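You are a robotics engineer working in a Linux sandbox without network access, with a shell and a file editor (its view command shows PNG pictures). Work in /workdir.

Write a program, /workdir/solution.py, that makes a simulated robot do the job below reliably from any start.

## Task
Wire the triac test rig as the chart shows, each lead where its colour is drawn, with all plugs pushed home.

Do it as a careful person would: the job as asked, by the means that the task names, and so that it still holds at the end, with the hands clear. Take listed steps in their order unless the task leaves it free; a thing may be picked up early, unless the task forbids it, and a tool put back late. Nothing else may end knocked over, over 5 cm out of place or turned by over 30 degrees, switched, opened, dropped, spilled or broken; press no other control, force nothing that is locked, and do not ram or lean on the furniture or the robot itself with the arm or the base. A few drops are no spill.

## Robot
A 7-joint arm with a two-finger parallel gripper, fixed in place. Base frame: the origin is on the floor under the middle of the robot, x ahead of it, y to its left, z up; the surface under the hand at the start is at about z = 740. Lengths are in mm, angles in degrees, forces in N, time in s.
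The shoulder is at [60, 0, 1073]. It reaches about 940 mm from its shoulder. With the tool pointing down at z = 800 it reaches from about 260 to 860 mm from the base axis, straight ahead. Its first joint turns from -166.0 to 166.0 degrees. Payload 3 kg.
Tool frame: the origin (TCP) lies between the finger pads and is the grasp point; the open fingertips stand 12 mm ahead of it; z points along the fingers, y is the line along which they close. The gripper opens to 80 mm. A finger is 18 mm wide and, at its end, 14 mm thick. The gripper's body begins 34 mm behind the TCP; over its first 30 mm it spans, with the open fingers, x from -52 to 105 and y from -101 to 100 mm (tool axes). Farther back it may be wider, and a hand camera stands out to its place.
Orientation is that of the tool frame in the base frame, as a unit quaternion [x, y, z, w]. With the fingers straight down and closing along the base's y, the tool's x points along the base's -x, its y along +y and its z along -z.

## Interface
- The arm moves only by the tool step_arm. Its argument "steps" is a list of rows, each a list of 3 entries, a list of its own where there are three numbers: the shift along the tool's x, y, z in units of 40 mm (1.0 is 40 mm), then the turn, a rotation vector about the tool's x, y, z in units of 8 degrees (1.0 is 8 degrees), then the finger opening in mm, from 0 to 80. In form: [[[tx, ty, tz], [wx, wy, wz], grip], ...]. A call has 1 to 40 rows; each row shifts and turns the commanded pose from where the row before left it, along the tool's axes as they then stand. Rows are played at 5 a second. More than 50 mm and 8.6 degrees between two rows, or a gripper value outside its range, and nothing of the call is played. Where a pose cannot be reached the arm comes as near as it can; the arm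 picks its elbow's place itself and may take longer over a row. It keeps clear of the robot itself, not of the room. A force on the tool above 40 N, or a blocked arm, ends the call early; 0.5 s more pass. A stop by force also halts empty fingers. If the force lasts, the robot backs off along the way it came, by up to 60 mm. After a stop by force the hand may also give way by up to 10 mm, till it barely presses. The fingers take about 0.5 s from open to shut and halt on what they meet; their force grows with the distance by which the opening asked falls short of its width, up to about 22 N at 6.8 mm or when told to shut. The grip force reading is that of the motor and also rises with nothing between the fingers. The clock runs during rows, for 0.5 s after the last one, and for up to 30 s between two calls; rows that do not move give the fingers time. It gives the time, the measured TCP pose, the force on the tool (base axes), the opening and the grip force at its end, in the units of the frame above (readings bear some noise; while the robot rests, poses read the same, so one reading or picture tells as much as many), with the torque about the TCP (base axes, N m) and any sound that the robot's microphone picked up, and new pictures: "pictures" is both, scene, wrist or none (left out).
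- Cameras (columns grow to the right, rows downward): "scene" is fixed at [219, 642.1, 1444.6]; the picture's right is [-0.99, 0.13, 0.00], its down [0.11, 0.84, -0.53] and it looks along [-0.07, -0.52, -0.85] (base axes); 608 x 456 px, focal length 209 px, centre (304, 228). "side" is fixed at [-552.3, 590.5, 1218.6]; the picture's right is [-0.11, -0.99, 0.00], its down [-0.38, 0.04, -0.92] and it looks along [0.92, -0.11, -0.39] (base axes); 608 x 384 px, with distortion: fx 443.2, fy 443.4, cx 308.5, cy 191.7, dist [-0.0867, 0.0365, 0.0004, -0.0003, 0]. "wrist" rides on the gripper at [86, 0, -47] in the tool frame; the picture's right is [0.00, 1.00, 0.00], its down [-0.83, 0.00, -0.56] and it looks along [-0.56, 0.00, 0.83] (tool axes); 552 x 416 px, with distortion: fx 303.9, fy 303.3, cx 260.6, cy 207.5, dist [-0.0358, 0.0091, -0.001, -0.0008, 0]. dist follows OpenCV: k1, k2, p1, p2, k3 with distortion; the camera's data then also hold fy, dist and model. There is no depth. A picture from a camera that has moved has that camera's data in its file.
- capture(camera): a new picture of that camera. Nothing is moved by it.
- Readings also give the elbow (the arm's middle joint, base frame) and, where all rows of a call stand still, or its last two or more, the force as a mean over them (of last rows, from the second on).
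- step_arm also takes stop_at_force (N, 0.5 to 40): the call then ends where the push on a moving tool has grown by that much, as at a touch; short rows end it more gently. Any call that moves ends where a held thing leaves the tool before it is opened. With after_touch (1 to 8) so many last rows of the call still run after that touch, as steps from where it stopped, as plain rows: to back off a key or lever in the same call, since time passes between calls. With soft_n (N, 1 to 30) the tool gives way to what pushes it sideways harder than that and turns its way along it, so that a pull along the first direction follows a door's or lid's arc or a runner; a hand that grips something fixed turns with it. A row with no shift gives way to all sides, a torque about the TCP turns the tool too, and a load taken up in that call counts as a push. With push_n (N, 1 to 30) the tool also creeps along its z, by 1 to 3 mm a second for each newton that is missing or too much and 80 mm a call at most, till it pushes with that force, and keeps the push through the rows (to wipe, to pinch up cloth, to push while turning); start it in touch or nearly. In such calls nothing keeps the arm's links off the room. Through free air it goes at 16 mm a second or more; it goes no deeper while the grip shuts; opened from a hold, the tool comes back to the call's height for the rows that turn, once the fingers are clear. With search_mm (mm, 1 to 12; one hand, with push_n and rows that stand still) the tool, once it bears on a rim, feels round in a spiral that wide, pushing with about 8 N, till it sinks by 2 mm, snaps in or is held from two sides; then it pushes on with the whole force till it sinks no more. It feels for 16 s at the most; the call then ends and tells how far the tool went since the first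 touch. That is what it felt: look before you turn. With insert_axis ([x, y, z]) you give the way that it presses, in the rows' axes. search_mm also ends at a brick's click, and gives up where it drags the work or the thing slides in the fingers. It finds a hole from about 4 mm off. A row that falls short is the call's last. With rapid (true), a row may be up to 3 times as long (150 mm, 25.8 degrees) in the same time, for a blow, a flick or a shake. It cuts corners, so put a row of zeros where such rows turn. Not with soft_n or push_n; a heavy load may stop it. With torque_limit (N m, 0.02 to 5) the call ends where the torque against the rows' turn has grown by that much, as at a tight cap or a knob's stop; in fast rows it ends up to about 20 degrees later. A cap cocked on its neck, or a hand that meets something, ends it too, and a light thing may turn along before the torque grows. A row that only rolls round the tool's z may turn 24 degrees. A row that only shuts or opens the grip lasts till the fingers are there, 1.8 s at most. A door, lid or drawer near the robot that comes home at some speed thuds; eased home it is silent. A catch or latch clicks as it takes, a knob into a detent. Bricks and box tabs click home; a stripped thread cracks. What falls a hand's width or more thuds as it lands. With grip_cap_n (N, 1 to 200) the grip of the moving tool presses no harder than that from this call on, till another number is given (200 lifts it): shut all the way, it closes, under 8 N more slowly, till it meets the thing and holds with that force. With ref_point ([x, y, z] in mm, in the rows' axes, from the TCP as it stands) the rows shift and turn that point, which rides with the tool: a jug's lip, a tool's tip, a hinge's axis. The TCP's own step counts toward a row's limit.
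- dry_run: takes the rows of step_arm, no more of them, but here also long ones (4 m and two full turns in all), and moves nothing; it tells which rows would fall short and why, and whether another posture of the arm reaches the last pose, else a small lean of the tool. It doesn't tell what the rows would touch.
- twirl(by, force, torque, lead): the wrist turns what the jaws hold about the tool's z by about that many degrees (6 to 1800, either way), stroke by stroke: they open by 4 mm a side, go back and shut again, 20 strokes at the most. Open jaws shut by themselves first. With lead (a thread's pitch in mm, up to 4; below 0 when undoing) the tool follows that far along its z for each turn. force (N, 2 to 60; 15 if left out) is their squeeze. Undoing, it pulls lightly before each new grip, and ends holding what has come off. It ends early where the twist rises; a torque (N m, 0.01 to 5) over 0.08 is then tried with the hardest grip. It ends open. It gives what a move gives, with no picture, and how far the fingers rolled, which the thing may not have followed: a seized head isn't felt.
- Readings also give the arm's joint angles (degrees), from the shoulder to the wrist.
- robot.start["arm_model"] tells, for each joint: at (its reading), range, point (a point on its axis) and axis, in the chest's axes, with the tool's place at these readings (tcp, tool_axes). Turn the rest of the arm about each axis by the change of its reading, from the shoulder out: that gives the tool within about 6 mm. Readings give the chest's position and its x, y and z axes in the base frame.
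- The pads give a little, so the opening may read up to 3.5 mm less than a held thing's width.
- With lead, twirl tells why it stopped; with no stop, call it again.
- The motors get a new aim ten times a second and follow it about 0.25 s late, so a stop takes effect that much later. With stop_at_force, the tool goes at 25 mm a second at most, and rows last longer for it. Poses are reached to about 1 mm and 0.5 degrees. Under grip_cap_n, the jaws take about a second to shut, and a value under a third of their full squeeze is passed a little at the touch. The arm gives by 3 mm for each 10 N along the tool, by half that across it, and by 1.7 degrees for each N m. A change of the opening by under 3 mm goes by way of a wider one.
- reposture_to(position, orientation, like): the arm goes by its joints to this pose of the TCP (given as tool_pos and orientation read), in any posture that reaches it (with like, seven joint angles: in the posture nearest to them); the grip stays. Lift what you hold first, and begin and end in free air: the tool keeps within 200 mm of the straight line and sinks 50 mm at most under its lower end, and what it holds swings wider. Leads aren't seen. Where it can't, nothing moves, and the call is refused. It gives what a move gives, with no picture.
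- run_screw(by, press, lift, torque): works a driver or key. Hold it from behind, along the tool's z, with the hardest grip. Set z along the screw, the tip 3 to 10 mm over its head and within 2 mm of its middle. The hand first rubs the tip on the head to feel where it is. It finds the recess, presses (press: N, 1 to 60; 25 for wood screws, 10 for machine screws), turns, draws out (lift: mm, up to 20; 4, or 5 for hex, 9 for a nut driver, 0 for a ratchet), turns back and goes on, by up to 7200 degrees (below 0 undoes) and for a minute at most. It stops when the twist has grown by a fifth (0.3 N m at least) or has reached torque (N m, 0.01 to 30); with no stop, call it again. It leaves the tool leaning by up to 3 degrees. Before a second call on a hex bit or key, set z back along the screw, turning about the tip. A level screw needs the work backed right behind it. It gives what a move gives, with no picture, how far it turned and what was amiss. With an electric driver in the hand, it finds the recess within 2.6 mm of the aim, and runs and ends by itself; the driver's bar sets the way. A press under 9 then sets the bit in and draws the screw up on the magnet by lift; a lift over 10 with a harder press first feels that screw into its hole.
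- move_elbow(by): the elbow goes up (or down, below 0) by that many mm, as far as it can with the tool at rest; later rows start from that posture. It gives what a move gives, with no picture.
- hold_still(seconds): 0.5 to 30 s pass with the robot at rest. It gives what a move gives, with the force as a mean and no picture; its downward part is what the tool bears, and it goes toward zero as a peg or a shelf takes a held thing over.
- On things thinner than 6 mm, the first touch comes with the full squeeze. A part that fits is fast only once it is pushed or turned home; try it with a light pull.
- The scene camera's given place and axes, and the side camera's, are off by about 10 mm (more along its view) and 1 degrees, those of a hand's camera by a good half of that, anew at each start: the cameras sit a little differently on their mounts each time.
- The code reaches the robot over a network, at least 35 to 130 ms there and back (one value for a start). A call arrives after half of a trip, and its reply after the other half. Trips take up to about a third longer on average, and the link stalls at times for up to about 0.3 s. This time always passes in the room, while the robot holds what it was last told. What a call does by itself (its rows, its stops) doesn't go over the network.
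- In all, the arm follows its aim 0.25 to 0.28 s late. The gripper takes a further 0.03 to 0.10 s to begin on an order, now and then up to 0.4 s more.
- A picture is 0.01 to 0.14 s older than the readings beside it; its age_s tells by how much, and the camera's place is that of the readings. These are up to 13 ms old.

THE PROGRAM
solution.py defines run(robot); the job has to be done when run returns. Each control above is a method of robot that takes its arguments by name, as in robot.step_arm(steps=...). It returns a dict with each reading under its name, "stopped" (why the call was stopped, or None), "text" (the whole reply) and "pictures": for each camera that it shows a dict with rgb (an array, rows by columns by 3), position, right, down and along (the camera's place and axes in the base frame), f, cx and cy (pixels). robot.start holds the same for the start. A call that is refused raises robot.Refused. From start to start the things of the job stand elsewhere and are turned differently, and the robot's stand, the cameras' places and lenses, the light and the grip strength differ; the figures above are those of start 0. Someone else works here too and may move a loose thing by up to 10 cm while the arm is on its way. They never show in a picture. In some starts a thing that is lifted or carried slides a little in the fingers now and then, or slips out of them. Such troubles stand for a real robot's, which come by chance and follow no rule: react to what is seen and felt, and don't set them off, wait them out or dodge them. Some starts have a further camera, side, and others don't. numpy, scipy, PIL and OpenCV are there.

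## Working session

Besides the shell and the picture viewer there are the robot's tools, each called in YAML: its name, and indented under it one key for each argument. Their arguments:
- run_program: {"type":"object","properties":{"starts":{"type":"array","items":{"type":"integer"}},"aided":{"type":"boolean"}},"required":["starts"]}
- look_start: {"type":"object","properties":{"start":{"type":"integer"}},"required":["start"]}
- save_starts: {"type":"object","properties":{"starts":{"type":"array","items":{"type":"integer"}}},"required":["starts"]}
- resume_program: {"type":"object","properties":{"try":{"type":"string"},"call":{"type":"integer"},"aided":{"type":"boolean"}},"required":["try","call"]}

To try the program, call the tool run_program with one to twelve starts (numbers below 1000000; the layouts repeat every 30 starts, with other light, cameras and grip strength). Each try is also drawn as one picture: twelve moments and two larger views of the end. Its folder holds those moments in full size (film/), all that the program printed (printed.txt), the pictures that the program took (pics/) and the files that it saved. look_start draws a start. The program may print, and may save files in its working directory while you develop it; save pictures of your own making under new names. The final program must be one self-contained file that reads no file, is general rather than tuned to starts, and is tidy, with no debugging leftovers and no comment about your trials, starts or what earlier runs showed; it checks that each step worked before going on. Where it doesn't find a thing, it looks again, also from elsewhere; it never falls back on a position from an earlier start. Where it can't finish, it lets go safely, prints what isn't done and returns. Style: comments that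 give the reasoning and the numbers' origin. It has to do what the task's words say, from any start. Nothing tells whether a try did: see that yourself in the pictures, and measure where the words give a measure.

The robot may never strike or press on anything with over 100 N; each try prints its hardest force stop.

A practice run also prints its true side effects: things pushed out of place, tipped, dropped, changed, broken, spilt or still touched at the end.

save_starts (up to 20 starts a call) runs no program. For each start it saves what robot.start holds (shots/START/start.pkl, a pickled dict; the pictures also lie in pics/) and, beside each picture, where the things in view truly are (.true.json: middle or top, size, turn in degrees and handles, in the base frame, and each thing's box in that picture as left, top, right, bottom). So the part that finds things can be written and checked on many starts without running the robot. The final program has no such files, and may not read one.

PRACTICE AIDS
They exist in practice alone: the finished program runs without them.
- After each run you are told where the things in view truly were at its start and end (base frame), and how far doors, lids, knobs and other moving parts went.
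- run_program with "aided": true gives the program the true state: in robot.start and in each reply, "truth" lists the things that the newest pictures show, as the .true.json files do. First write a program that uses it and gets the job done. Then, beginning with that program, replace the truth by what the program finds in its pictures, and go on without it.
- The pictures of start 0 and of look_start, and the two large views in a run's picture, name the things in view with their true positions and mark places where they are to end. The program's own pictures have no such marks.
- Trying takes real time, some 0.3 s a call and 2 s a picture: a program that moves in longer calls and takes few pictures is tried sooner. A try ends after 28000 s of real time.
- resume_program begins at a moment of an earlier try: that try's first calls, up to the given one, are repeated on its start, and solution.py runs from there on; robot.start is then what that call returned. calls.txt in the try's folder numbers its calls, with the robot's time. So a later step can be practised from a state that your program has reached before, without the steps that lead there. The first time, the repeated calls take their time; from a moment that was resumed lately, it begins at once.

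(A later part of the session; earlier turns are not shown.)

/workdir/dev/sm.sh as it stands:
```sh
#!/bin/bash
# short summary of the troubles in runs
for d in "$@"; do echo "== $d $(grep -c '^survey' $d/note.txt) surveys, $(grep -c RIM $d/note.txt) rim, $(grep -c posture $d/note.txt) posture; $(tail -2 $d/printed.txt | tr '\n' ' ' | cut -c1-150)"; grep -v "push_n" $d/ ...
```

run_program:
  starts: [78,79,80,81,82,83,84,85,86,87,88,89]

```text
start 78: the program ran to its end; ended at 815 s after 415 calls; force stops 0; side effects: none; picture: runs/017_start78/film.png
truly, at the start (base frame, mm): red lead middle [24.0, 460.0, 743.0]; red plug middle [68.0, 559.0, 746.0], turned -37.0 degrees; red plug middle [106.0, 530.0, 746.0], turned -37.0 degrees; yellow lead middle [226.0, 394.0, 743.0]; yellow plug middle [284.0, 485.0, 746.0], turned -45.0 degrees; yellow plug middle [318.0, 451.0, 746.0], turned -45.0 degrees; blue lead middle [47.0, 585.0, 743.0]; blue plug middle [112.0, 669.0, 746.0], turned -46.0 degrees; blue plug middle [145.0, 634.0, 746.0], turned -46.0 degrees; black lead middle [272.0, 287.0, 743.0]; black plug middle [314.0, 387.0, 746.0], turned -36.0 degrees; black plug middle [353.0, 359.0, 746.0], turned -36.0 degrees; white lead middle [159.0, 479.0, 743.0]; white plug middle [186.0, 583.0, 746.0], turned -27.0 degrees; white plug middle [228.0, 561.0, 746.0], turned -27.0 degrees; orange lead middle [351.0, 217.0, 743.0]
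truly, at the end (base frame, mm): red lead middle [90.0, 625.0, 756.0]; red plug middle [176.0, 672.0, 774.0], turned -45.0 degrees; red plug middle [129.0, 719.0, 774.0], turned -45.0 degrees; yellow lead middle [118.0, 610.0, 759.0]; yellow plug middle [251.0, 597.0, 774.0], turned 135.0 degrees; yellow plug middle [101.0, 747.0, 774.0], turned -45.0 degrees; blue lead middle [225.0, 480.0, 756.0]; blue plug middle [279.0, 569.0, 774.0], turned -45.0 degrees; blue plug middle [326.0, 523.0, 774.0], turned -45.0 degrees; black lead middle [217.0, 509.0, 762.0]; black plug middle [204.0, 644.0, 774.0], turned -45.0 degrees; black plug middle [354.0, 494.0, 774.0], turned 135.0 degrees; white lead middle [365.0, 344.0, 758.0]; white plug middle [383.0, 466.0, 774.0], turned -45.0 degrees; white plug middle [486.0, 363.0, 774.0], turned -45.0 degrees; orange lead middle [361.0, 341.0, 756.0]
Done: all twelve plugs were seen home in their sockets.
t 814.6

start 79: the program ran to its end; ended at 865 s after 438 calls; force stops 0; side effects: none; picture: runs/017_start79/film.png
truly, at the start (base frame, mm): red lead middle [213.0, 629.0, 743.0]; red plug middle [278.0, 716.0, 746.0], turned -48.0 degrees; red plug middle [309.0, 679.0, 746.0], turned -50.0 degrees; yellow lead middle [332.0, 480.0, 744.0]; yellow plug middle [404.0, 560.0, 746.0], turned -55.0 degrees; yellow plug middle [432.0, 521.0, 746.0], turned -55.0 degrees; blue lead middle [103.0, 610.0, 743.0]; blue plug middle [150.0, 712.0, 746.0], turned -30.0 degrees; blue plug middle [181.0, 676.0, 746.0], turned -35.0 degrees; black lead middle [368.0, 386.0, 743.0]; black plug middle [447.0, 459.0, 746.0], turned -60.0 degrees; black plug middle [471.0, 417.0, 746.0], turned -60.0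 degrees; white lead middle [318.0, 528.0, 743.0]; white plug middle [336.0, 632.0, 746.0], turned -24.0 degrees; white plug middle [382.0, 617.0, 746.0], turned -22.0 degrees; orange lead middle [491.0, 345.0, 743.0]
truly, at the end (base frame, mm): red lead middle [224.0, 692.0, 756.0]; red plug middle [271.0, 790.0, 774.0], turned -45.0 degrees; red plug middle [317.0, 743.0, 774.0], turned -45.0 degrees; yellow lead middle [255.0, 682.0, 756.0]; yellow plug middle [243.0, 818.0, 774.0], turned -45.0 degrees; yellow plug middle [392.0, 668.0, 774.0], turned -45.0 degrees; blue lead middle [367.0, 547.0, 759.0]; blue plug middle [421.0, 640.0, 774.0], turned -45.0 degrees; blue plug middle [467.0, 593.0, 774.0], turned -45.0 degrees; black lead middle [375.0, 592.0, 775.0]; black plug middle [496.0, 565.0, 774.0], turned 135.0 degrees; black plug middle [346.0, 715.0, 774.0], turned 131.0 degrees; white lead middle [504.0, 416.0, 761.0]; white plug middle [524.0, 537.0, 774.0], turned -45.0 degrees; white plug middle [627.0, 433.0, 774.0], turned -45.0 degrees; orange lead middle [504.0, 411.0, 756.0]
Done: all twelve plugs were seen home in their sockets.
t 864.8

start 80: the program ran to its end; ended at 662 s after 324 calls; force stops 0; side effects: none; picture: runs/017_start80/film.png
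truly, at the start (base frame, mm): red lead middle [63.0, 540.0, 743.0]; red plug middle [120.0, 632.0, 746.0], turned -45.0 degrees; red plug middle [154.0, 598.0, 746.0], turned -45.0 degrees; yellow lead middle [230.0, 484.0, 744.0]; yellow plug middle [322.0, 531.0, 746.0], turned -79.0 degrees; yellow plug middle [343.0, 484.0, 746.0], turned -75.0 degrees; blue lead middle [-27.0, 571.0, 743.0]; blue plug middle [14.0, 670.0, 746.0], turned -36.0 degrees; blue plug middle [53.0, 643.0, 746.0], turned -36.0 degrees; black lead middle [280.0, 359.0, 743.0]; black plug middle [353.0, 439.0, 746.0], turned -55.0 degrees; black plug middle [380.0, 399.0, 746.0], turned -55.0 degrees; white lead middle [214.0, 449.0, 745.0]; white plug middle [205.0, 556.0, 746.0], turned -9.0 degrees; white plug middle [262.0, 549.0, 746.0], turned -12.0 degrees; orange lead middle [413.0, 244.0, 743.0]
truly, at the end (base frame, mm): red lead middle [116.0, 657.0, 755.0]; red plug middle [164.0, 753.0, 774.0], turned -45.0 degrees; red plug middle [211.0, 708.0, 774.0], turned -45.0 degrees; yellow lead middle [150.0, 645.0, 759.0]; yellow plug middle [286.0, 633.0, 774.0], turned 135.0 degrees; yellow plug middle [136.0, 783.0, 774.0], turned -46.0 degrees; blue lead middle [262.0, 512.0, 757.0]; blue plug middle [315.0, 605.0, 774.0], turned -45.0 degrees; blue plug middle [361.0, 558.0, 774.0], turned -45.0 degrees; black lead middle [250.0, 545.0, 758.0]; black plug middle [240.0, 679.0, 774.0], turned -45.0 degrees; black plug middle [389.0, 530.0, 774.0], turned -46.0 degrees; white lead middle [404.0, 382.0, 770.0]; white plug middle [521.0, 398.0, 774.0], turned 136.0 degrees; white plug middle [418.0, 501.0, 774.0], turned -45.0 degrees; orange lead middle [398.0, 376.0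, 755.0]
Done: all twelve plugs were seen home in their sockets.
t 661.5

start 81: the program ran to its end; ended at 946 s after 494 calls; force stops 0; side effects: none; picture: runs/017_start81/film.png
truly, at the start (base frame, mm): red lead middle [136.0, 482.0, 743.0]; red plug middle [219.0, 552.0, 746.0], turned -63.0 degrees; red plug middle [241.0, 509.0, 746.0], turned -63.0 degrees; yellow lead middle [334.0, 413.0, 743.0]; yellow plug middle [394.0, 503.0, 746.0], turned -47.0 degrees; yellow plug middle [427.0, 468.0, 746.0], turned -47.0 degrees; blue lead middle [54.0, 605.0, 743.0]; blue plug middle [137.0, 673.0, 746.0], turned -64.0 degrees; blue plug middle [158.0, 630.0, 746.0], turned -64.0 degrees; black lead middle [393.0, 274.0, 743.0]; black plug middle [445.0, 369.0, 746.0], turned -41.0 degrees; black plug middle [481.0, 337.0, 746.0], turned -41.0 degrees; white lead middle [212.0, 545.0, 743.0]; white plug middle [300.0, 608.0, 746.0], turned -67.0 degrees; white plug middle [319.0, 564.0, 746.0], turned -67.0 degrees; orange lead middle [490.0, 268.0, 743.0]
truly, at the end (base frame, mm): red lead middle [224.0, 620.0, 757.0]; red plug middle [271.0, 719.0, 774.0], turned -45.0 degrees; red plug middle [317.0, 672.0, 774.0], turned -45.0 degrees; yellow lead middle [256.0, 610.0, 756.0]; yellow plug middle [243.0, 747.0, 774.0], turned -45.0 degrees; yellow plug middle [392.0, 598.0, 774.0], turned -45.0 degrees; blue lead middle [370.0, 475.0, 756.0]; blue plug middle [421.0, 569.0, 774.0], turned -45.0 degrees; blue plug middle [467.0, 523.0, 774.0], turned -45.0 degrees; black lead middle [356.0, 511.0, 766.0]; black plug middle [346.0, 644.0, 774.0], turned -45.0 degrees; black plug middle [496.0, 494.0, 774.0], turned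 135.0 degrees; white lead middle [499.0, 353.0, 762.0]; white plug middle [524.0, 466.0, 774.0], turned -45.0 degrees; white plug middle [627.0, 363.0, 774.0], turned -45.0 degrees; orange lead middle [500.0, 343.0, 759.0]
Done: all twelve plugs were seen home in their sockets.
t 945.9

start 82: the program ran to its end; ended at 1081 s after 556 calls; force stops 0; side effects: none; picture: runs/017_start82/film.png
truly, at the start (base frame, mm): red lead middle [279.0, 471.0, 743.0]; red plug middle [280.0, 579.0, 746.0], turned -14.0 degrees; red plug middle [327.0, 568.0, 746.0], turned -13.0 degrees; yellow lead middle [423.0, 382.0, 743.0]; yellow plug middle [457.0, 484.0, 746.0], turned -31.0 degrees; yellow plug middle [498.0, 459.0, 746.0], turned -31.0 degrees; blue lead middle [224.0, 556.0, 743.0]; blue plug middle [228.0, 664.0, 746.0], turned -15.0 degrees; blue plug middle [274.0, 651.0, 746.0], turned -15.0 degrees; black lead middle [525.0, 319.0, 743.0]; black plug middle [558.0, 421.0, 746.0], turned -31.0 degrees; black plug middle [599.0, 397.0, 746.0], turned -31.0 degrees; white lead middle [350.0, 508.0, 744.0]; white plug middle [421.0, 590.0, 746.0], turned -54.0 degrees; white plug middle [449.0, 551.0, 746.0], turned -54.0 degrees; orange lead middle [585.0, 245.0, 743.0]
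truly, at the end (base frame, mm): red lead middle [291.0, 631.0, 765.0]; red plug middle [388.0, 672.0, 774.0], turned 135.0 degrees; red plug middle [342.0, 719.0, 774.0], turned -45.0 degrees; yellow lead middle [330.0, 611.0, 767.0]; yellow plug middle [463.0, 597.0, 774.0], turned 135.0 degrees; yellow plug middle [313.0, 747.0, 774.0], turned -45.0 degrees; blue lead middle [444.0, 471.0, 757.0]; blue plug middle [491.0, 569.0, 774.0], turned -45.0 degrees; blue plug middle [538.0, 522.0, 774.0], turned -45.0 degrees; black lead middle [433.0, 507.0, 762.0]; black plug middle [566.0, 494.0, 774.0], turned 135.0 degrees; black plug middle [416.0, 644.0, 774.0], turned -45.0 degrees; white lead middle [580.0, 342.0, 757.0]; white plug middle [595.0, 466.0, 774.0], turned -45.0 degrees; white plug middle [698.0, 363.0, 774.0], turned -45.0 degrees; orange lead middle [585.0, 348.0, 753.0]
Done: all twelve plugs were seen home in their sockets.
t 1080.5

start 83: the program ran to its end; ended at 919 s after 484 calls; force stops 0; side effects: none; picture: runs/017_start83/film.png
truly, at the start (base frame, mm): red lead middle [140.0, 553.0, 743.0]; red plug middle [170.0, 656.0, 746.0], turned -28.0 degrees; red plug middle [213.0, 634.0, 746.0], turned -28.0 degrees; yellow lead middle [240.0, 473.0, 743.0]; yellow plug middle [320.0, 546.0, 746.0], turned -54.0 degrees; yellow plug middle [339.0, 510.0, 746.0], turned -61.0 degrees; blue lead middle [52.0, 714.0, 743.0]; blue plug middle [141.0, 776.0, 746.0], turned -68.0 degrees; blue plug middle [158.0, 731.0, 746.0], turned -68.0 degrees; black lead middle [296.0, 422.0, 743.0]; black plug middle [393.0, 463.0, 746.0], turned -77.0 degrees; black plug middle [406.0, 417.0, 746.0], turned -82.0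 degrees; white lead middle [188.0, 503.0, 745.0]; white plug middle [250.0, 593.0, 746.0], turned -43.0 degrees; white plug middle [278.0, 558.0, 746.0], turned -51.0 degrees; orange lead middle [519.0, 266.0, 743.0]
truly, at the end (base frame, mm): red lead middle [152.0, 693.0, 756.0]; red plug middle [200.0, 790.0, 774.0], turned -45.0 degrees; red plug middle [247.0, 743.0, 774.0], turned -45.0 degrees; yellow lead middle [183.0, 691.0, 760.0]; yellow plug middle [322.0, 668.0, 774.0], turned 135.0 degrees; yellow plug middle [172.0, 818.0, 774.0], turned -45.0 degrees; blue lead middle [298.0, 551.0, 767.0]; blue plug middle [397.0, 593.0, 774.0], turned -45.0 degrees; blue plug middle [350.0, 640.0, 774.0], turned 134.0 degrees; black lead middle [292.0, 583.0, 769.0]; black plug middle [275.0, 715.0, 774.0], turned -45.0 degrees; black plug middle [425.0, 565.0, 774.0], turned 135.0 degrees; white lead middle [430.0, 421.0, 759.0]; white plug middle [453.0, 536.0, 774.0], turned -45.0 degrees; white plug middle [556.0, 433.0, 774.0], turned -45.0 degrees; orange lead middle [432.0, 412.0, 758.0]
Done: all twelve plugs were seen home in their sockets.
t 918.5

start 84: the program ran to its end; ended at 686 s after 328 calls; force stops 0; side effects: none; picture: runs/017_start84/film.png
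truly, at the start (base frame, mm): red lead middle [57.0, 389.0, 742.0]; red plug middle [131.0, 468.0, 746.0], turned -56.0 degrees; red plug middle [158.0, 428.0, 746.0], turned -56.0 degrees; yellow lead middle [242.0, 312.0, 745.0]; yellow plug middle [267.0, 414.0, 746.0], turned -31.0 degrees; yellow plug middle [311.0, 397.0, 746.0], turned -34.0 degrees; blue lead middle [-16.0, 605.0, 743.0]; blue plug middle [86.0, 640.0, 746.0], turned -85.0 degrees; blue plug middle [90.0, 592.0, 746.0], turned -85.0 degrees; black lead middle [264.0, 305.0, 744.0]; black plug middle [354.0, 366.0, 746.0], turned -72.0 degrees; black plug middle [370.0, 320.0, 746.0], turned -67.0 degrees; white lead middle [138.0, 483.0, 743.0]; white plug middle [205.0, 568.0, 746.0], turned -51.0 degrees; white plug middle [235.0, 530.0, 746.0], turned -51.0 degrees; orange lead middle [379.0, 267.0, 743.0]
truly, at the end (base frame, mm): red lead middle [117.0, 586.0, 756.0]; red plug middle [165.0, 684.0, 774.0], turned -45.0 degrees; red plug middle [211.0, 637.0, 774.0], turned -45.0 degrees; yellow lead middle [150.0, 574.0, 756.0]; yellow plug middle [136.0, 712.0, 774.0], turned -45.0 degrees; yellow plug middle [286.0, 562.0, 774.0], turned -45.0 degrees; blue lead middle [271.0, 440.0, 765.0]; blue plug middle [361.0, 487.0, 774.0], turned -45.0 degrees; blue plug middle [315.0, 534.0, 774.0], turned 135.0 degrees; black lead middle [253.0, 476.0, 765.0]; black plug middle [390.0, 459.0, 774.0], turned -45.0 degrees; black plug middle [240.0, 609.0, 774.0], turned 132.0 degrees; white lead middle [398.0, 309.0, 761.0]; white plug middle [418.0, 431.0, 774.0], turned -45.0 degrees; white plug middle [521.0, 327.0, 774.0], turned -45.0 degrees; orange lead middle [399.0, 305.0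, 756.0]
Done: all twelve plugs were seen home in their sockets.
t 686.3

start 85: the program ran to its end; ended at 829 s after 432 calls; force stops 0; side effects: none; picture: runs/017_start85/film.png
truly, at the start (base frame, mm): red lead middle [80.0, 553.0, 743.0]; red plug middle [117.0, 648.0, 746.0], turned -44.0 degrees; red plug middle [152.0, 615.0, 746.0], turned -44.0 degrees; yellow lead middle [202.0, 407.0, 743.0]; yellow plug middle [273.0, 488.0, 746.0], turned -54.0 degrees; yellow plug middle [301.0, 449.0, 746.0], turned -54.0 degrees; blue lead middle [6.0, 501.0, 742.0]; blue plug middle [62.0, 593.0, 746.0], turned -45.0 degrees; blue plug middle [96.0, 559.0, 746.0], turned -44.0 degrees; black lead middle [345.0, 367.0, 743.0]; black plug middle [398.0, 461.0, 746.0], turned -43.0 degrees; black plug middle [433.0, 429.0, 746.0], turned -43.0 degrees; white lead middle [145.0, 491.0, 743.0]; white plug middle [207.0, 579.0, 746.0], turned -48.0 degrees; white plug middle [239.0, 543.0, 746.0], turned -48.0 degrees; orange lead middle [394.0, 305.0, 743.0]
truly, at the end (base frame, mm): red lead middle [112.0, 677.0, 763.0]; red plug middle [211.0, 708.0, 774.0], turned -45.0 degrees; red plug middle [165.0, 754.0, 774.0], turned 135.0 degrees; yellow lead middle [153.0, 645.0, 770.0]; yellow plug middle [286.0, 633.0, 774.0], turned 136.0 degrees; yellow plug middle [136.0, 783.0, 774.0], turned -45.0 degrees; blue lead middle [256.0, 537.0, 756.0]; blue plug middle [315.0, 605.0, 774.0], turned -45.0 degrees; blue plug middle [361.0, 558.0, 774.0], turned -45.0 degrees; black lead middle [250.0, 544.0, 758.0]; black plug middle [240.0, 679.0, 774.0], turned -45.0 degrees; black plug middle [390.0, 530.0, 774.0], turned -45.0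 degrees; white lead middle [400.0, 380.0, 756.0]; white plug middle [418.0, 501.0, 774.0], turned -45.0 degrees; white plug middle [521.0, 398.0, 774.0], turned -45.0 degrees; orange lead middle [407.0, 376.0, 759.0]
Done: all twelve plugs were seen home in their sockets.
t 828.5

start 86: the program ran to its end; ended at 822 s after 423 calls; force stops 0; side effects: none; picture: runs/017_start86/film.png
truly, at the start (base frame, mm): red lead middle [129.0, 521.0, 743.0]; red plug middle [132.0, 631.0, 746.0], turned -15.0 degrees; red plug middle [178.0, 616.0, 746.0], turned -16.0 degrees; yellow lead middle [310.0, 438.0, 743.0]; yellow plug middle [331.0, 544.0, 746.0], turned -24.0 degrees; yellow plug middle [375.0, 524.0, 746.0], turned -24.0 degrees; blue lead middle [23.0, 719.0, 743.0]; blue plug middle [118.0, 771.0, 746.0], turned -75.0 degrees; blue plug middle [131.0, 724.0, 746.0], turned -75.0 degrees; black lead middle [331.0, 339.0, 743.0]; black plug middle [358.0, 444.0, 746.0], turned -27.0 degrees; black plug middle [401.0, 422.0, 746.0], turned -27.0 degrees; white lead middle [158.0, 530.0, 744.0]; white plug middle [233.0, 607.0, 746.0], turned -57.0 degrees; white plug middle [260.0, 568.0, 746.0], turned -59.0 degrees; orange lead middle [443.0, 296.0, 743.0]
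truly, at the end (base frame, mm): red lead middle [146.0, 699.0, 757.0]; red plug middle [200.0, 790.0, 774.0], turned -45.0 degrees; red plug middle [247.0, 743.0, 774.0], turned -44.0 degrees; yellow lead middle [186.0, 685.0, 761.0]; yellow plug middle [322.0, 668.0, 774.0], turned 136.0 degrees; yellow plug middle [172.0, 818.0, 774.0], turned -45.0 degrees; blue lead middle [299.0, 550.0, 768.0]; blue plug middle [397.0, 593.0, 774.0], turned -45.0 degrees; blue plug middle [350.0, 640.0, 774.0], turned 134.0 degrees; black lead middle [295.0, 587.0, 766.0]; black plug middle [425.0, 565.0, 774.0], turned -45.0 degrees; black plug middle [275.0, 715.0, 774.0], turned -44.0 degrees; white lead middle [434.0, 419.0, 768.0]; white plug middle [453.0, 537.0, 774.0], turned 135.0 degrees; white plug middle [556.0, 433.0, 774.0], turned -45.0 degrees; orange lead middle [434.0, 412.0, 754.0]
Done: all twelve plugs were seen home in their sockets.
t 822.2

start 87: the program ran to its end; ended at 961 s after 514 calls; force stops 0; side effects: none; picture: runs/017_start87/film.png
truly, at the start (base frame, mm): red lead middle [171.0, 551.0, 744.0]; red plug middle [210.0, 653.0, 746.0], turned -35.0 degrees; red plug middle [246.0, 625.0, 746.0], turned -36.0 degrees; yellow lead middle [341.0, 436.0, 744.0]; yellow plug middle [377.0, 538.0, 746.0], turned -31.0 degrees; yellow plug middle [417.0, 514.0, 746.0], turned -34.0 degrees; blue lead middle [133.0, 702.0, 743.0]; blue plug middle [215.0, 772.0, 746.0], turned -63.0 degrees; blue plug middle [237.0, 729.0, 746.0], turned -63.0 degrees; black lead middle [392.0, 425.0, 743.0]; black plug middle [479.0, 488.0, 746.0], turned -66.0 degrees; black plug middle [497.0, 443.0, 746.0], turned -67.0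 degrees; white lead middle [225.0, 515.0, 744.0]; white plug middle [288.0, 602.0, 746.0], turned -46.0 degrees; white plug middle [321.0, 568.0, 746.0], turned -48.0 degrees; orange lead middle [525.0, 280.0, 743.0]
truly, at the end (base frame, mm): red lead middle [242.0, 692.0, 754.0]; red plug middle [317.0, 743.0, 774.0], turned -45.0 degrees; red plug middle [271.0, 790.0, 774.0], turned -45.0 degrees; yellow lead middle [256.0, 682.0, 765.0]; yellow plug middle [243.0, 818.0, 774.0], turned -45.0 degrees; yellow plug middle [392.0, 668.0, 774.0], turned -45.0 degrees; blue lead middle [377.0, 542.0, 757.0]; blue plug middle [421.0, 640.0, 774.0], turned -45.0 degrees; blue plug middle [467.0, 593.0, 774.0], turned -45.0 degrees; black lead middle [360.0, 583.0, 778.0]; black plug middle [496.0, 565.0, 774.0], turned -39.0 degrees; black plug middle [346.0, 714.0, 774.0], turned 135.0 degrees; white lead middle [504.0, 416.0, 759.0]; white plug middle [524.0, 537.0, 774.0], turned -45.0 degrees; white plug middle [627.0, 433.0, 774.0], turned -45.0 degrees; orange lead middle [503.0, 413.0, 756.0]
Done: all twelve plugs were seen home in their sockets.
t 960.6

start 88: the program ran to its end; ended at 746 s after 377 calls; force stops 0; side effects: none; picture: runs/017_start88/film.png
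truly, at the start (base frame, mm): red lead middle [169.0, 507.0, 743.0]; red plug middle [199.0, 611.0, 746.0], turned -29.0 degrees; red plug middle [241.0, 588.0, 746.0], turned -29.0 degrees; yellow lead middle [318.0, 390.0, 743.0]; yellow plug middle [341.0, 495.0, 746.0], turned -25.0 degrees; yellow plug middle [385.0, 475.0, 746.0], turned -25.0 degrees; blue lead middle [133.0, 647.0, 743.0]; blue plug middle [211.0, 722.0, 746.0], turned -59.0 degrees; blue plug middle [235.0, 681.0, 746.0], turned -59.0 degrees; black lead middle [414.0, 362.0, 743.0]; black plug middle [465.0, 457.0, 746.0], turned -41.0 degrees; black plug middle [501.0, 425.0, 746.0], turned -41.0 degrees; white lead middle [258.0, 520.0, 743.0]; white plug middle [317.0, 610.0, 746.0], turned -46.0 degrees; white plug middle [351.0, 575.0, 746.0], turned -46.0 degrees; orange lead middle [389.0, 269.0, 744.0]
truly, at the end (base frame, mm): red lead middle [193.0, 662.0, 757.0]; red plug middle [282.0, 708.0, 774.0], turned -45.0 degrees; red plug middle [235.0, 755.0, 774.0], turned -45.0 degrees; yellow lead middle [224.0, 648.0, 770.0]; yellow plug middle [357.0, 633.0, 774.0], turned 135.0 degrees; yellow plug middle [207.0, 783.0, 774.0], turned -45.0 degrees; blue lead middle [346.0, 510.0, 761.0]; blue plug middle [432.0, 558.0, 774.0], turned -45.0 degrees; blue plug middle [385.0, 605.0, 774.0], turned 133.0 degrees; black lead middle [321.0, 542.0, 768.0]; black plug middle [310.0, 679.0, 774.0], turned -45.0 degrees; black plug middle [460.0, 530.0, 774.0], turned -45.0 degrees; white lead middle [469.0, 382.0, 757.0]; white plug middle [489.0, 501.0, 774.0], turned -45.0 degrees; white plug middle [592.0, 398.0, 774.0], turned -45.0 degrees; orange lead middle [468.0, 377.0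, 756.0]
Done: all twelve plugs were seen home in their sockets.
t 745.5

start 89: the program ran to its end; ended at 897 s after 482 calls; force stops 0; side effects: yellow lead is still touched; picture: runs/017_start89/film.png
truly, at the start (base frame, mm): red lead middle [112.0, 600.0, 743.0]; red plug middle [192.0, 673.0, 746.0], turned -61.0 degrees; red plug middle [216.0, 631.0, 746.0], turned -61.0 degrees; yellow lead middle [257.0, 402.0, 744.0]; yellow plug middle [296.0, 503.0, 746.0], turned -33.0 degrees; yellow plug middle [334.0, 476.0, 746.0], turned -35.0 degrees; blue lead middle [25.0, 559.0, 744.0]; blue plug middle [43.0, 666.0, 746.0], turned -24.0 degrees; blue plug middle [88.0, 646.0, 746.0], turned -21.0 degrees; black lead middle [302.0, 356.0, 744.0]; black plug middle [363.0, 440.0, 746.0], turned -50.0 degrees; black plug middle [399.0, 409.0, 746.0], turned -47.0 degrees; white lead middle [144.0, 437.0, 743.0]; white plug middle [199.0, 530.0, 746.0], turned -43.0 degrees; white plug middle [234.0, 497.0, 746.0], turned -43.0 degrees; orange lead middle [422.0, 251.0, 743.0]
truly, at the end (base frame, mm): red lead middle [116.0, 663.0, 767.0]; red plug middle [211.0, 708.0, 774.0], turned -45.0 degrees; red plug middle [165.0, 755.0, 774.0], turned 135.0 degrees; yellow lead middle [184.0, 414.0, 805.0]; yellow plug middle [183.0, 438.0, 753.0], turned -118.0 degrees; yellow plug middle [124.0, 456.0, 746.0], turned 20.0 degrees; blue lead middle [268.0, 508.0, 775.0]; blue plug middle [361.0, 558.0, 774.0], turned -45.0 degrees; blue plug middle [315.0, 604.0, 774.0], turned 135.0 degrees; black lead middle [138.0, 442.0, 768.0]; black plug middle [78.0, 488.0, 749.0], turned -110.0 degrees; black plug middle [95.0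, 544.0, 746.0], turned -178.0 degrees; white lead middle [390.0, 400.0, 794.0]; white plug middle [418.0, 501.0, 774.0], turned -45.0 degrees; white plug middle [521.0, 398.0, 774.0], turned -45.0 degrees; orange lead middle [401.0, 387.0, 801.0]
Stopped: a lead does not come off the hand
Not done: the yellow plug of socket 1 is not plugged in.
Not done: the black plug of socket 4 is not plugged in.
Not done: the yellow plug of socket 5 is not plugged in.
Not done: the black plug of socket 8 is not plugged in.
t 896.9
```

```bash
cd /workdir; W=90 bash dev/sm.sh runs/017_* | sed 's/Done: all twelve plugs were seen home in their sockets./OK/'
```

```text
== runs/017_start78 8 surveys, 2 rim, 4 posture; OK t 814.6 
101: grasp None MOVE
105: grasp None MOVE
114: grasp None MOVE
118: grasp None MOVE
120:DRAW OUT black
122: grasp None
128: put down [ 50. -225. 2.] 1.9
== runs/017_start79 9 surveys, 2 rim, 0 posture; OK t 864.8 
67: grasp None MOVE
75: grasp None MOVE
77:REFIT yellow
79: t=449.1 [-271.1 -56.1 42.4] F[-0. -0.1 -0.9] op 11.3 [] None ['heard: pop']
99: pushed [ -0.9 -24.3 -0.2] False [-0.3 -1.7 0.4] [-0.7 0. -0.2]
101: put down [-125. -176. 6.] 10.9
129: t=737.6 [ 1.5 -135. 141.4] F[ 0.4 3.9 -4. ] op 11.1 ['stop_at_force'] stopped in row 
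130: put down back [ 1.4 -141.4 6. ] 11.1
== runs/017_start80 6 surveys, 2 rim, 1 posture; OK t 661.5 
73: SECOND PUSH [ 0. -4.6 0.6]
92: SECOND PUSH [-0.1 -5.3 -1.3]
== runs/017_start81 9 surveys, 1 rim, 1 posture; OK t 945.9 
25: grasp None MOVE
32: t=171.2 [ 188.2 -138.6 136.4] F[ 1.1 4.2 -4.7] op 10.8 ['stop_at_force'] stopped in ro
33: put down back [ 187.6 -146.1 6. ] 10.8
48: grasp along 8 skew -36 tilt 0 open 40 w 12 lift 4.3 cost 7.5 MOVE
51: put down [ 261. -150. 6.] 11.0
116: grasp None MOVE
120: grasp along 12 skew 12 tilt 0 open 22 w 12 lift 4.3 cost 6.5 MOVE
123: t=686.3 [ 114.2 -142.9 60.3] F[ 0.7 5.2 -1.5] op 11.2 ['stop_at_force'] stopped in ro
124: put down back [ 138.2 -126.2 6. ] 11.2
126: [pic 34 gone]
134: grasp None MOVE
136:DRAW OUT black
141: put down [ 190. -225. 2.] 2.0
158: grasp along -4 skew 0 tilt 0 open 24 w 12 lift 4.3 cost 0.0 MOVE
161: put down [ 86. -150. 6.] 11.4
== runs/017_start82 10 surveys, 1 rim, 0 posture; OK t 1080.5 
15: grasp along -4 skew 0 tilt 0 open 24 w 12 lift 4.3 cost 0.0 MOVE
18: put down [-152. -150. 6.] 10.7
21: grasp None MOVE
29: grasp along -4 skew 0 tilt 0 open 24 w 12 lift 4.3 cost 0.0 MOVE
32: put down [-173. -114. 6.] 10.7
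52: grasp None MOVE
60: grasp None MOVE
62:REFIT yellow
64: t=333.1 [-272.4 -56.1 41.3] F[-0.5 -0.6 0. ] op 11.4 [] None ['heard: pop']
69: grasp along -4 skew 24 tilt 0 open 33 w 12 lift 4.3 cost 3.0 MOVE
72: put down [-274. -200. 6.] 10.7
80: SECOND PUSH [ 0.8 -7.1 5.9]
94: grasp along -4 skew 0 tilt 0 open 24 w 12 lift 4.3 cost 0.0 MOVE
97: put down [ -49. -150. 6.] 11.0
127: grasp None MOVE
131: grasp None MOVE
157: grasp None MOVE
161: grasp None MOVE
163:DRAW OUT white
168: put down [ 50. -225. 2.] 1.5
176: grasp along 4 skew 0 tilt 0 open 18 w 12 lift 4.3 cost 3.0 MOVE
179: put down [ -53. -172. 6.] 11.1
== runs/017_start83 10 surveys, 1 rim, 1 posture; OK t 918.5 
71: SECOND PUSH [-3.7 2.9 -2.8]
72: pushed [-4.3 7.3 -3.9] False [ 2.3 -19.6 1.2] [ 0.1 0. -0.7]
74: put down [ -91. -150. 6.] 11.7
91: grasp None MOVE
98: t=552.4 [ 172.7 -128.9 134.3] F[ 0.4 3.7 -3.1] op 11.3 ['stop_at_force'] stopped in ro
99: put down back [ 174.2 -132. 6. ] 11.3
107: grasp None MOVE
128: grasp along 12 skew -24 tilt 0 open 27 w 12 lift 4.3 cost 8.0 MOVE
131: t=703.0 [ 175.9 -133. 72.7] F[-0.3 1.1 0.5] op 0.0 ['stop_at_force'] stopped in row 6
132: put down back [ 187.5 -122.5 6. ] 0.0
134: [pic 38 gone]
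142: grasp None MOVE
144:DRAW OUT black
149: put down [ 190. -225. 2.] 2.4
== runs/017_start84 6 surveys, 0 rim, 2 posture; OK t 686.3 
== runs/017_start85 8 surveys, 1 rim, 2 posture; OK t 828.5 
49: grasp along -4 skew 0 tilt 0 open 24 w 12 lift 4.3 cost 0.0 MOVE
52: put down [ 168. -150. 6.] 11.1
57: grasp None MOVE
65: grasp along -4 skew 0 tilt 0 open 24 w 12 lift 4.3 cost 0.0 MOVE
68: put down [ 169. -150. 6.] 11.1
71: grasp None MOVE
79: grasp along -4 skew 0 tilt 0 open 24 w 12 lift 4.3 cost 0.0 MOVE
82: put down [ 168. -150. 6.] 10.8
== runs/017_start86 8 surveys, 1 rim, 0 posture; OK t 822.2 
20: SECOND PUSH [-0.7 -5.5 4.2]
44: grasp None MOVE
48: grasp along 12 skew -12 tilt 0 open 28 w 12 lift 4.3 cost 5.5 MOVE
51: PICK FAILED [-0.8 0.9 4.7]
100: grasp along 4 skew 0 tilt 0 open 24 w 12 lift 4.3 cost 2.0 MOVE
103: put down [ 84. -150. 6.] 10.4
116: grasp None MOVE
120: grasp None MOVE
122:DRAW OUT white
127: put down [ 190. -225. 2.] 2.2
== runs/017_start87 11 surveys, 1 rim, 0 posture; OK t 960.6 
15: grasp along -4 skew 0 tilt 0 open 24 w 12 lift 4.3 cost 0.0 MOVE
18: put down [ -4. -181. 6.] 11.2
21: grasp None MOVE
29: grasp along -8 skew 0 tilt 0 open 24 w 12 lift 4.3 cost 1.0 MOVE
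32: put down [ -11. -187. 6.] 10.8
114: grasp None MOVE
118: grasp None MOVE
124:REFIT black
126: t=693.5 [ 85.9 -55.9 40.9] F[0. 0.3 0.3] op 10.9 [] None ['heard: pop']
127: t=704.7 [ 81.8 -75. 291.1] F[-3. 1.4 -5.2] op 10.8 ['stop_at_force'] stopped in row 1
128: put down [ 114. -150. 6.] 10.8
143: grasp along -4 skew 0 tilt 0 open 24 w 12 lift 4.3 cost 0.0 MOVE
146: put down [-272. -150. 6.] 10.8
162: t=895.6 [ 114.9 -120.3 242.3] F[-4.7 1.3 -2.8] op 10.4 ['stop_at_force'] stopped in r
163: put down back [ 118.9 -149.7 6. ] 10.4
== runs/017_start88 7 surveys, 2 rim, 0 posture; OK t 745.5 
15: grasp along -8 skew 0 tilt 0 open 24 w 12 lift 4.3 cost 1.0 MOVE
18: put down [ 10. -189. 6.] 10.8
111: pushed [ 0.6 -28.4 -0.1] False [-0.2 -0.4 0.3] [ 0.6 0. -0.7]
113: put down [-272. -150. 6.] 10.9
== runs/017_start89 12 surveys, 0 rim, 2 posture; Not done: the black plug of socket 8 is not plugged in. t 896.9 
61: grasp None MOVE
65: grasp None MOVE
93: grasp along 12 skew -12 tilt 5 open 22 w 12 lift 4.3 cost 7.0 MOVE
96: put down [ 105. -150. 6.] 11.0
99: grasp None MOVE
108: grasp None MOVE
112: grasp None MOVE
114:DRAW OUT black
115: push home orange [166. -16.9 34. ]
127: t=636.9 [ 54.6 -94.3 359.3] F[ 0.4 0.9 -6.4] op 11.1 ['stop_at_force'] stopped in row
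128: put down back [ 52.9 -111.1 6. ] 11.1
129: push home orange [166. -16.5 34. ]
141: t=712.3 [ 39.3 -96.3 356.7] F[ 1.8 0.8 -6.1] op 10.9 ['stop_at_force'] stopped in row
142: put down back [ 37.8 -115.5 25.1] 10.9
150: grasp None MOVE
154: grasp None MOVE
156:DRAW OUT black
164: grasp None MOVE
168: grasp None MOVE
170:DRAW OUT black
176:DRAW OUT yellow
182: put down [ 50. -225. 2.] 1.9
183: STILL HELD 2.0
184: STILL HELD 2.4
185: STILL HELD 2.5
```

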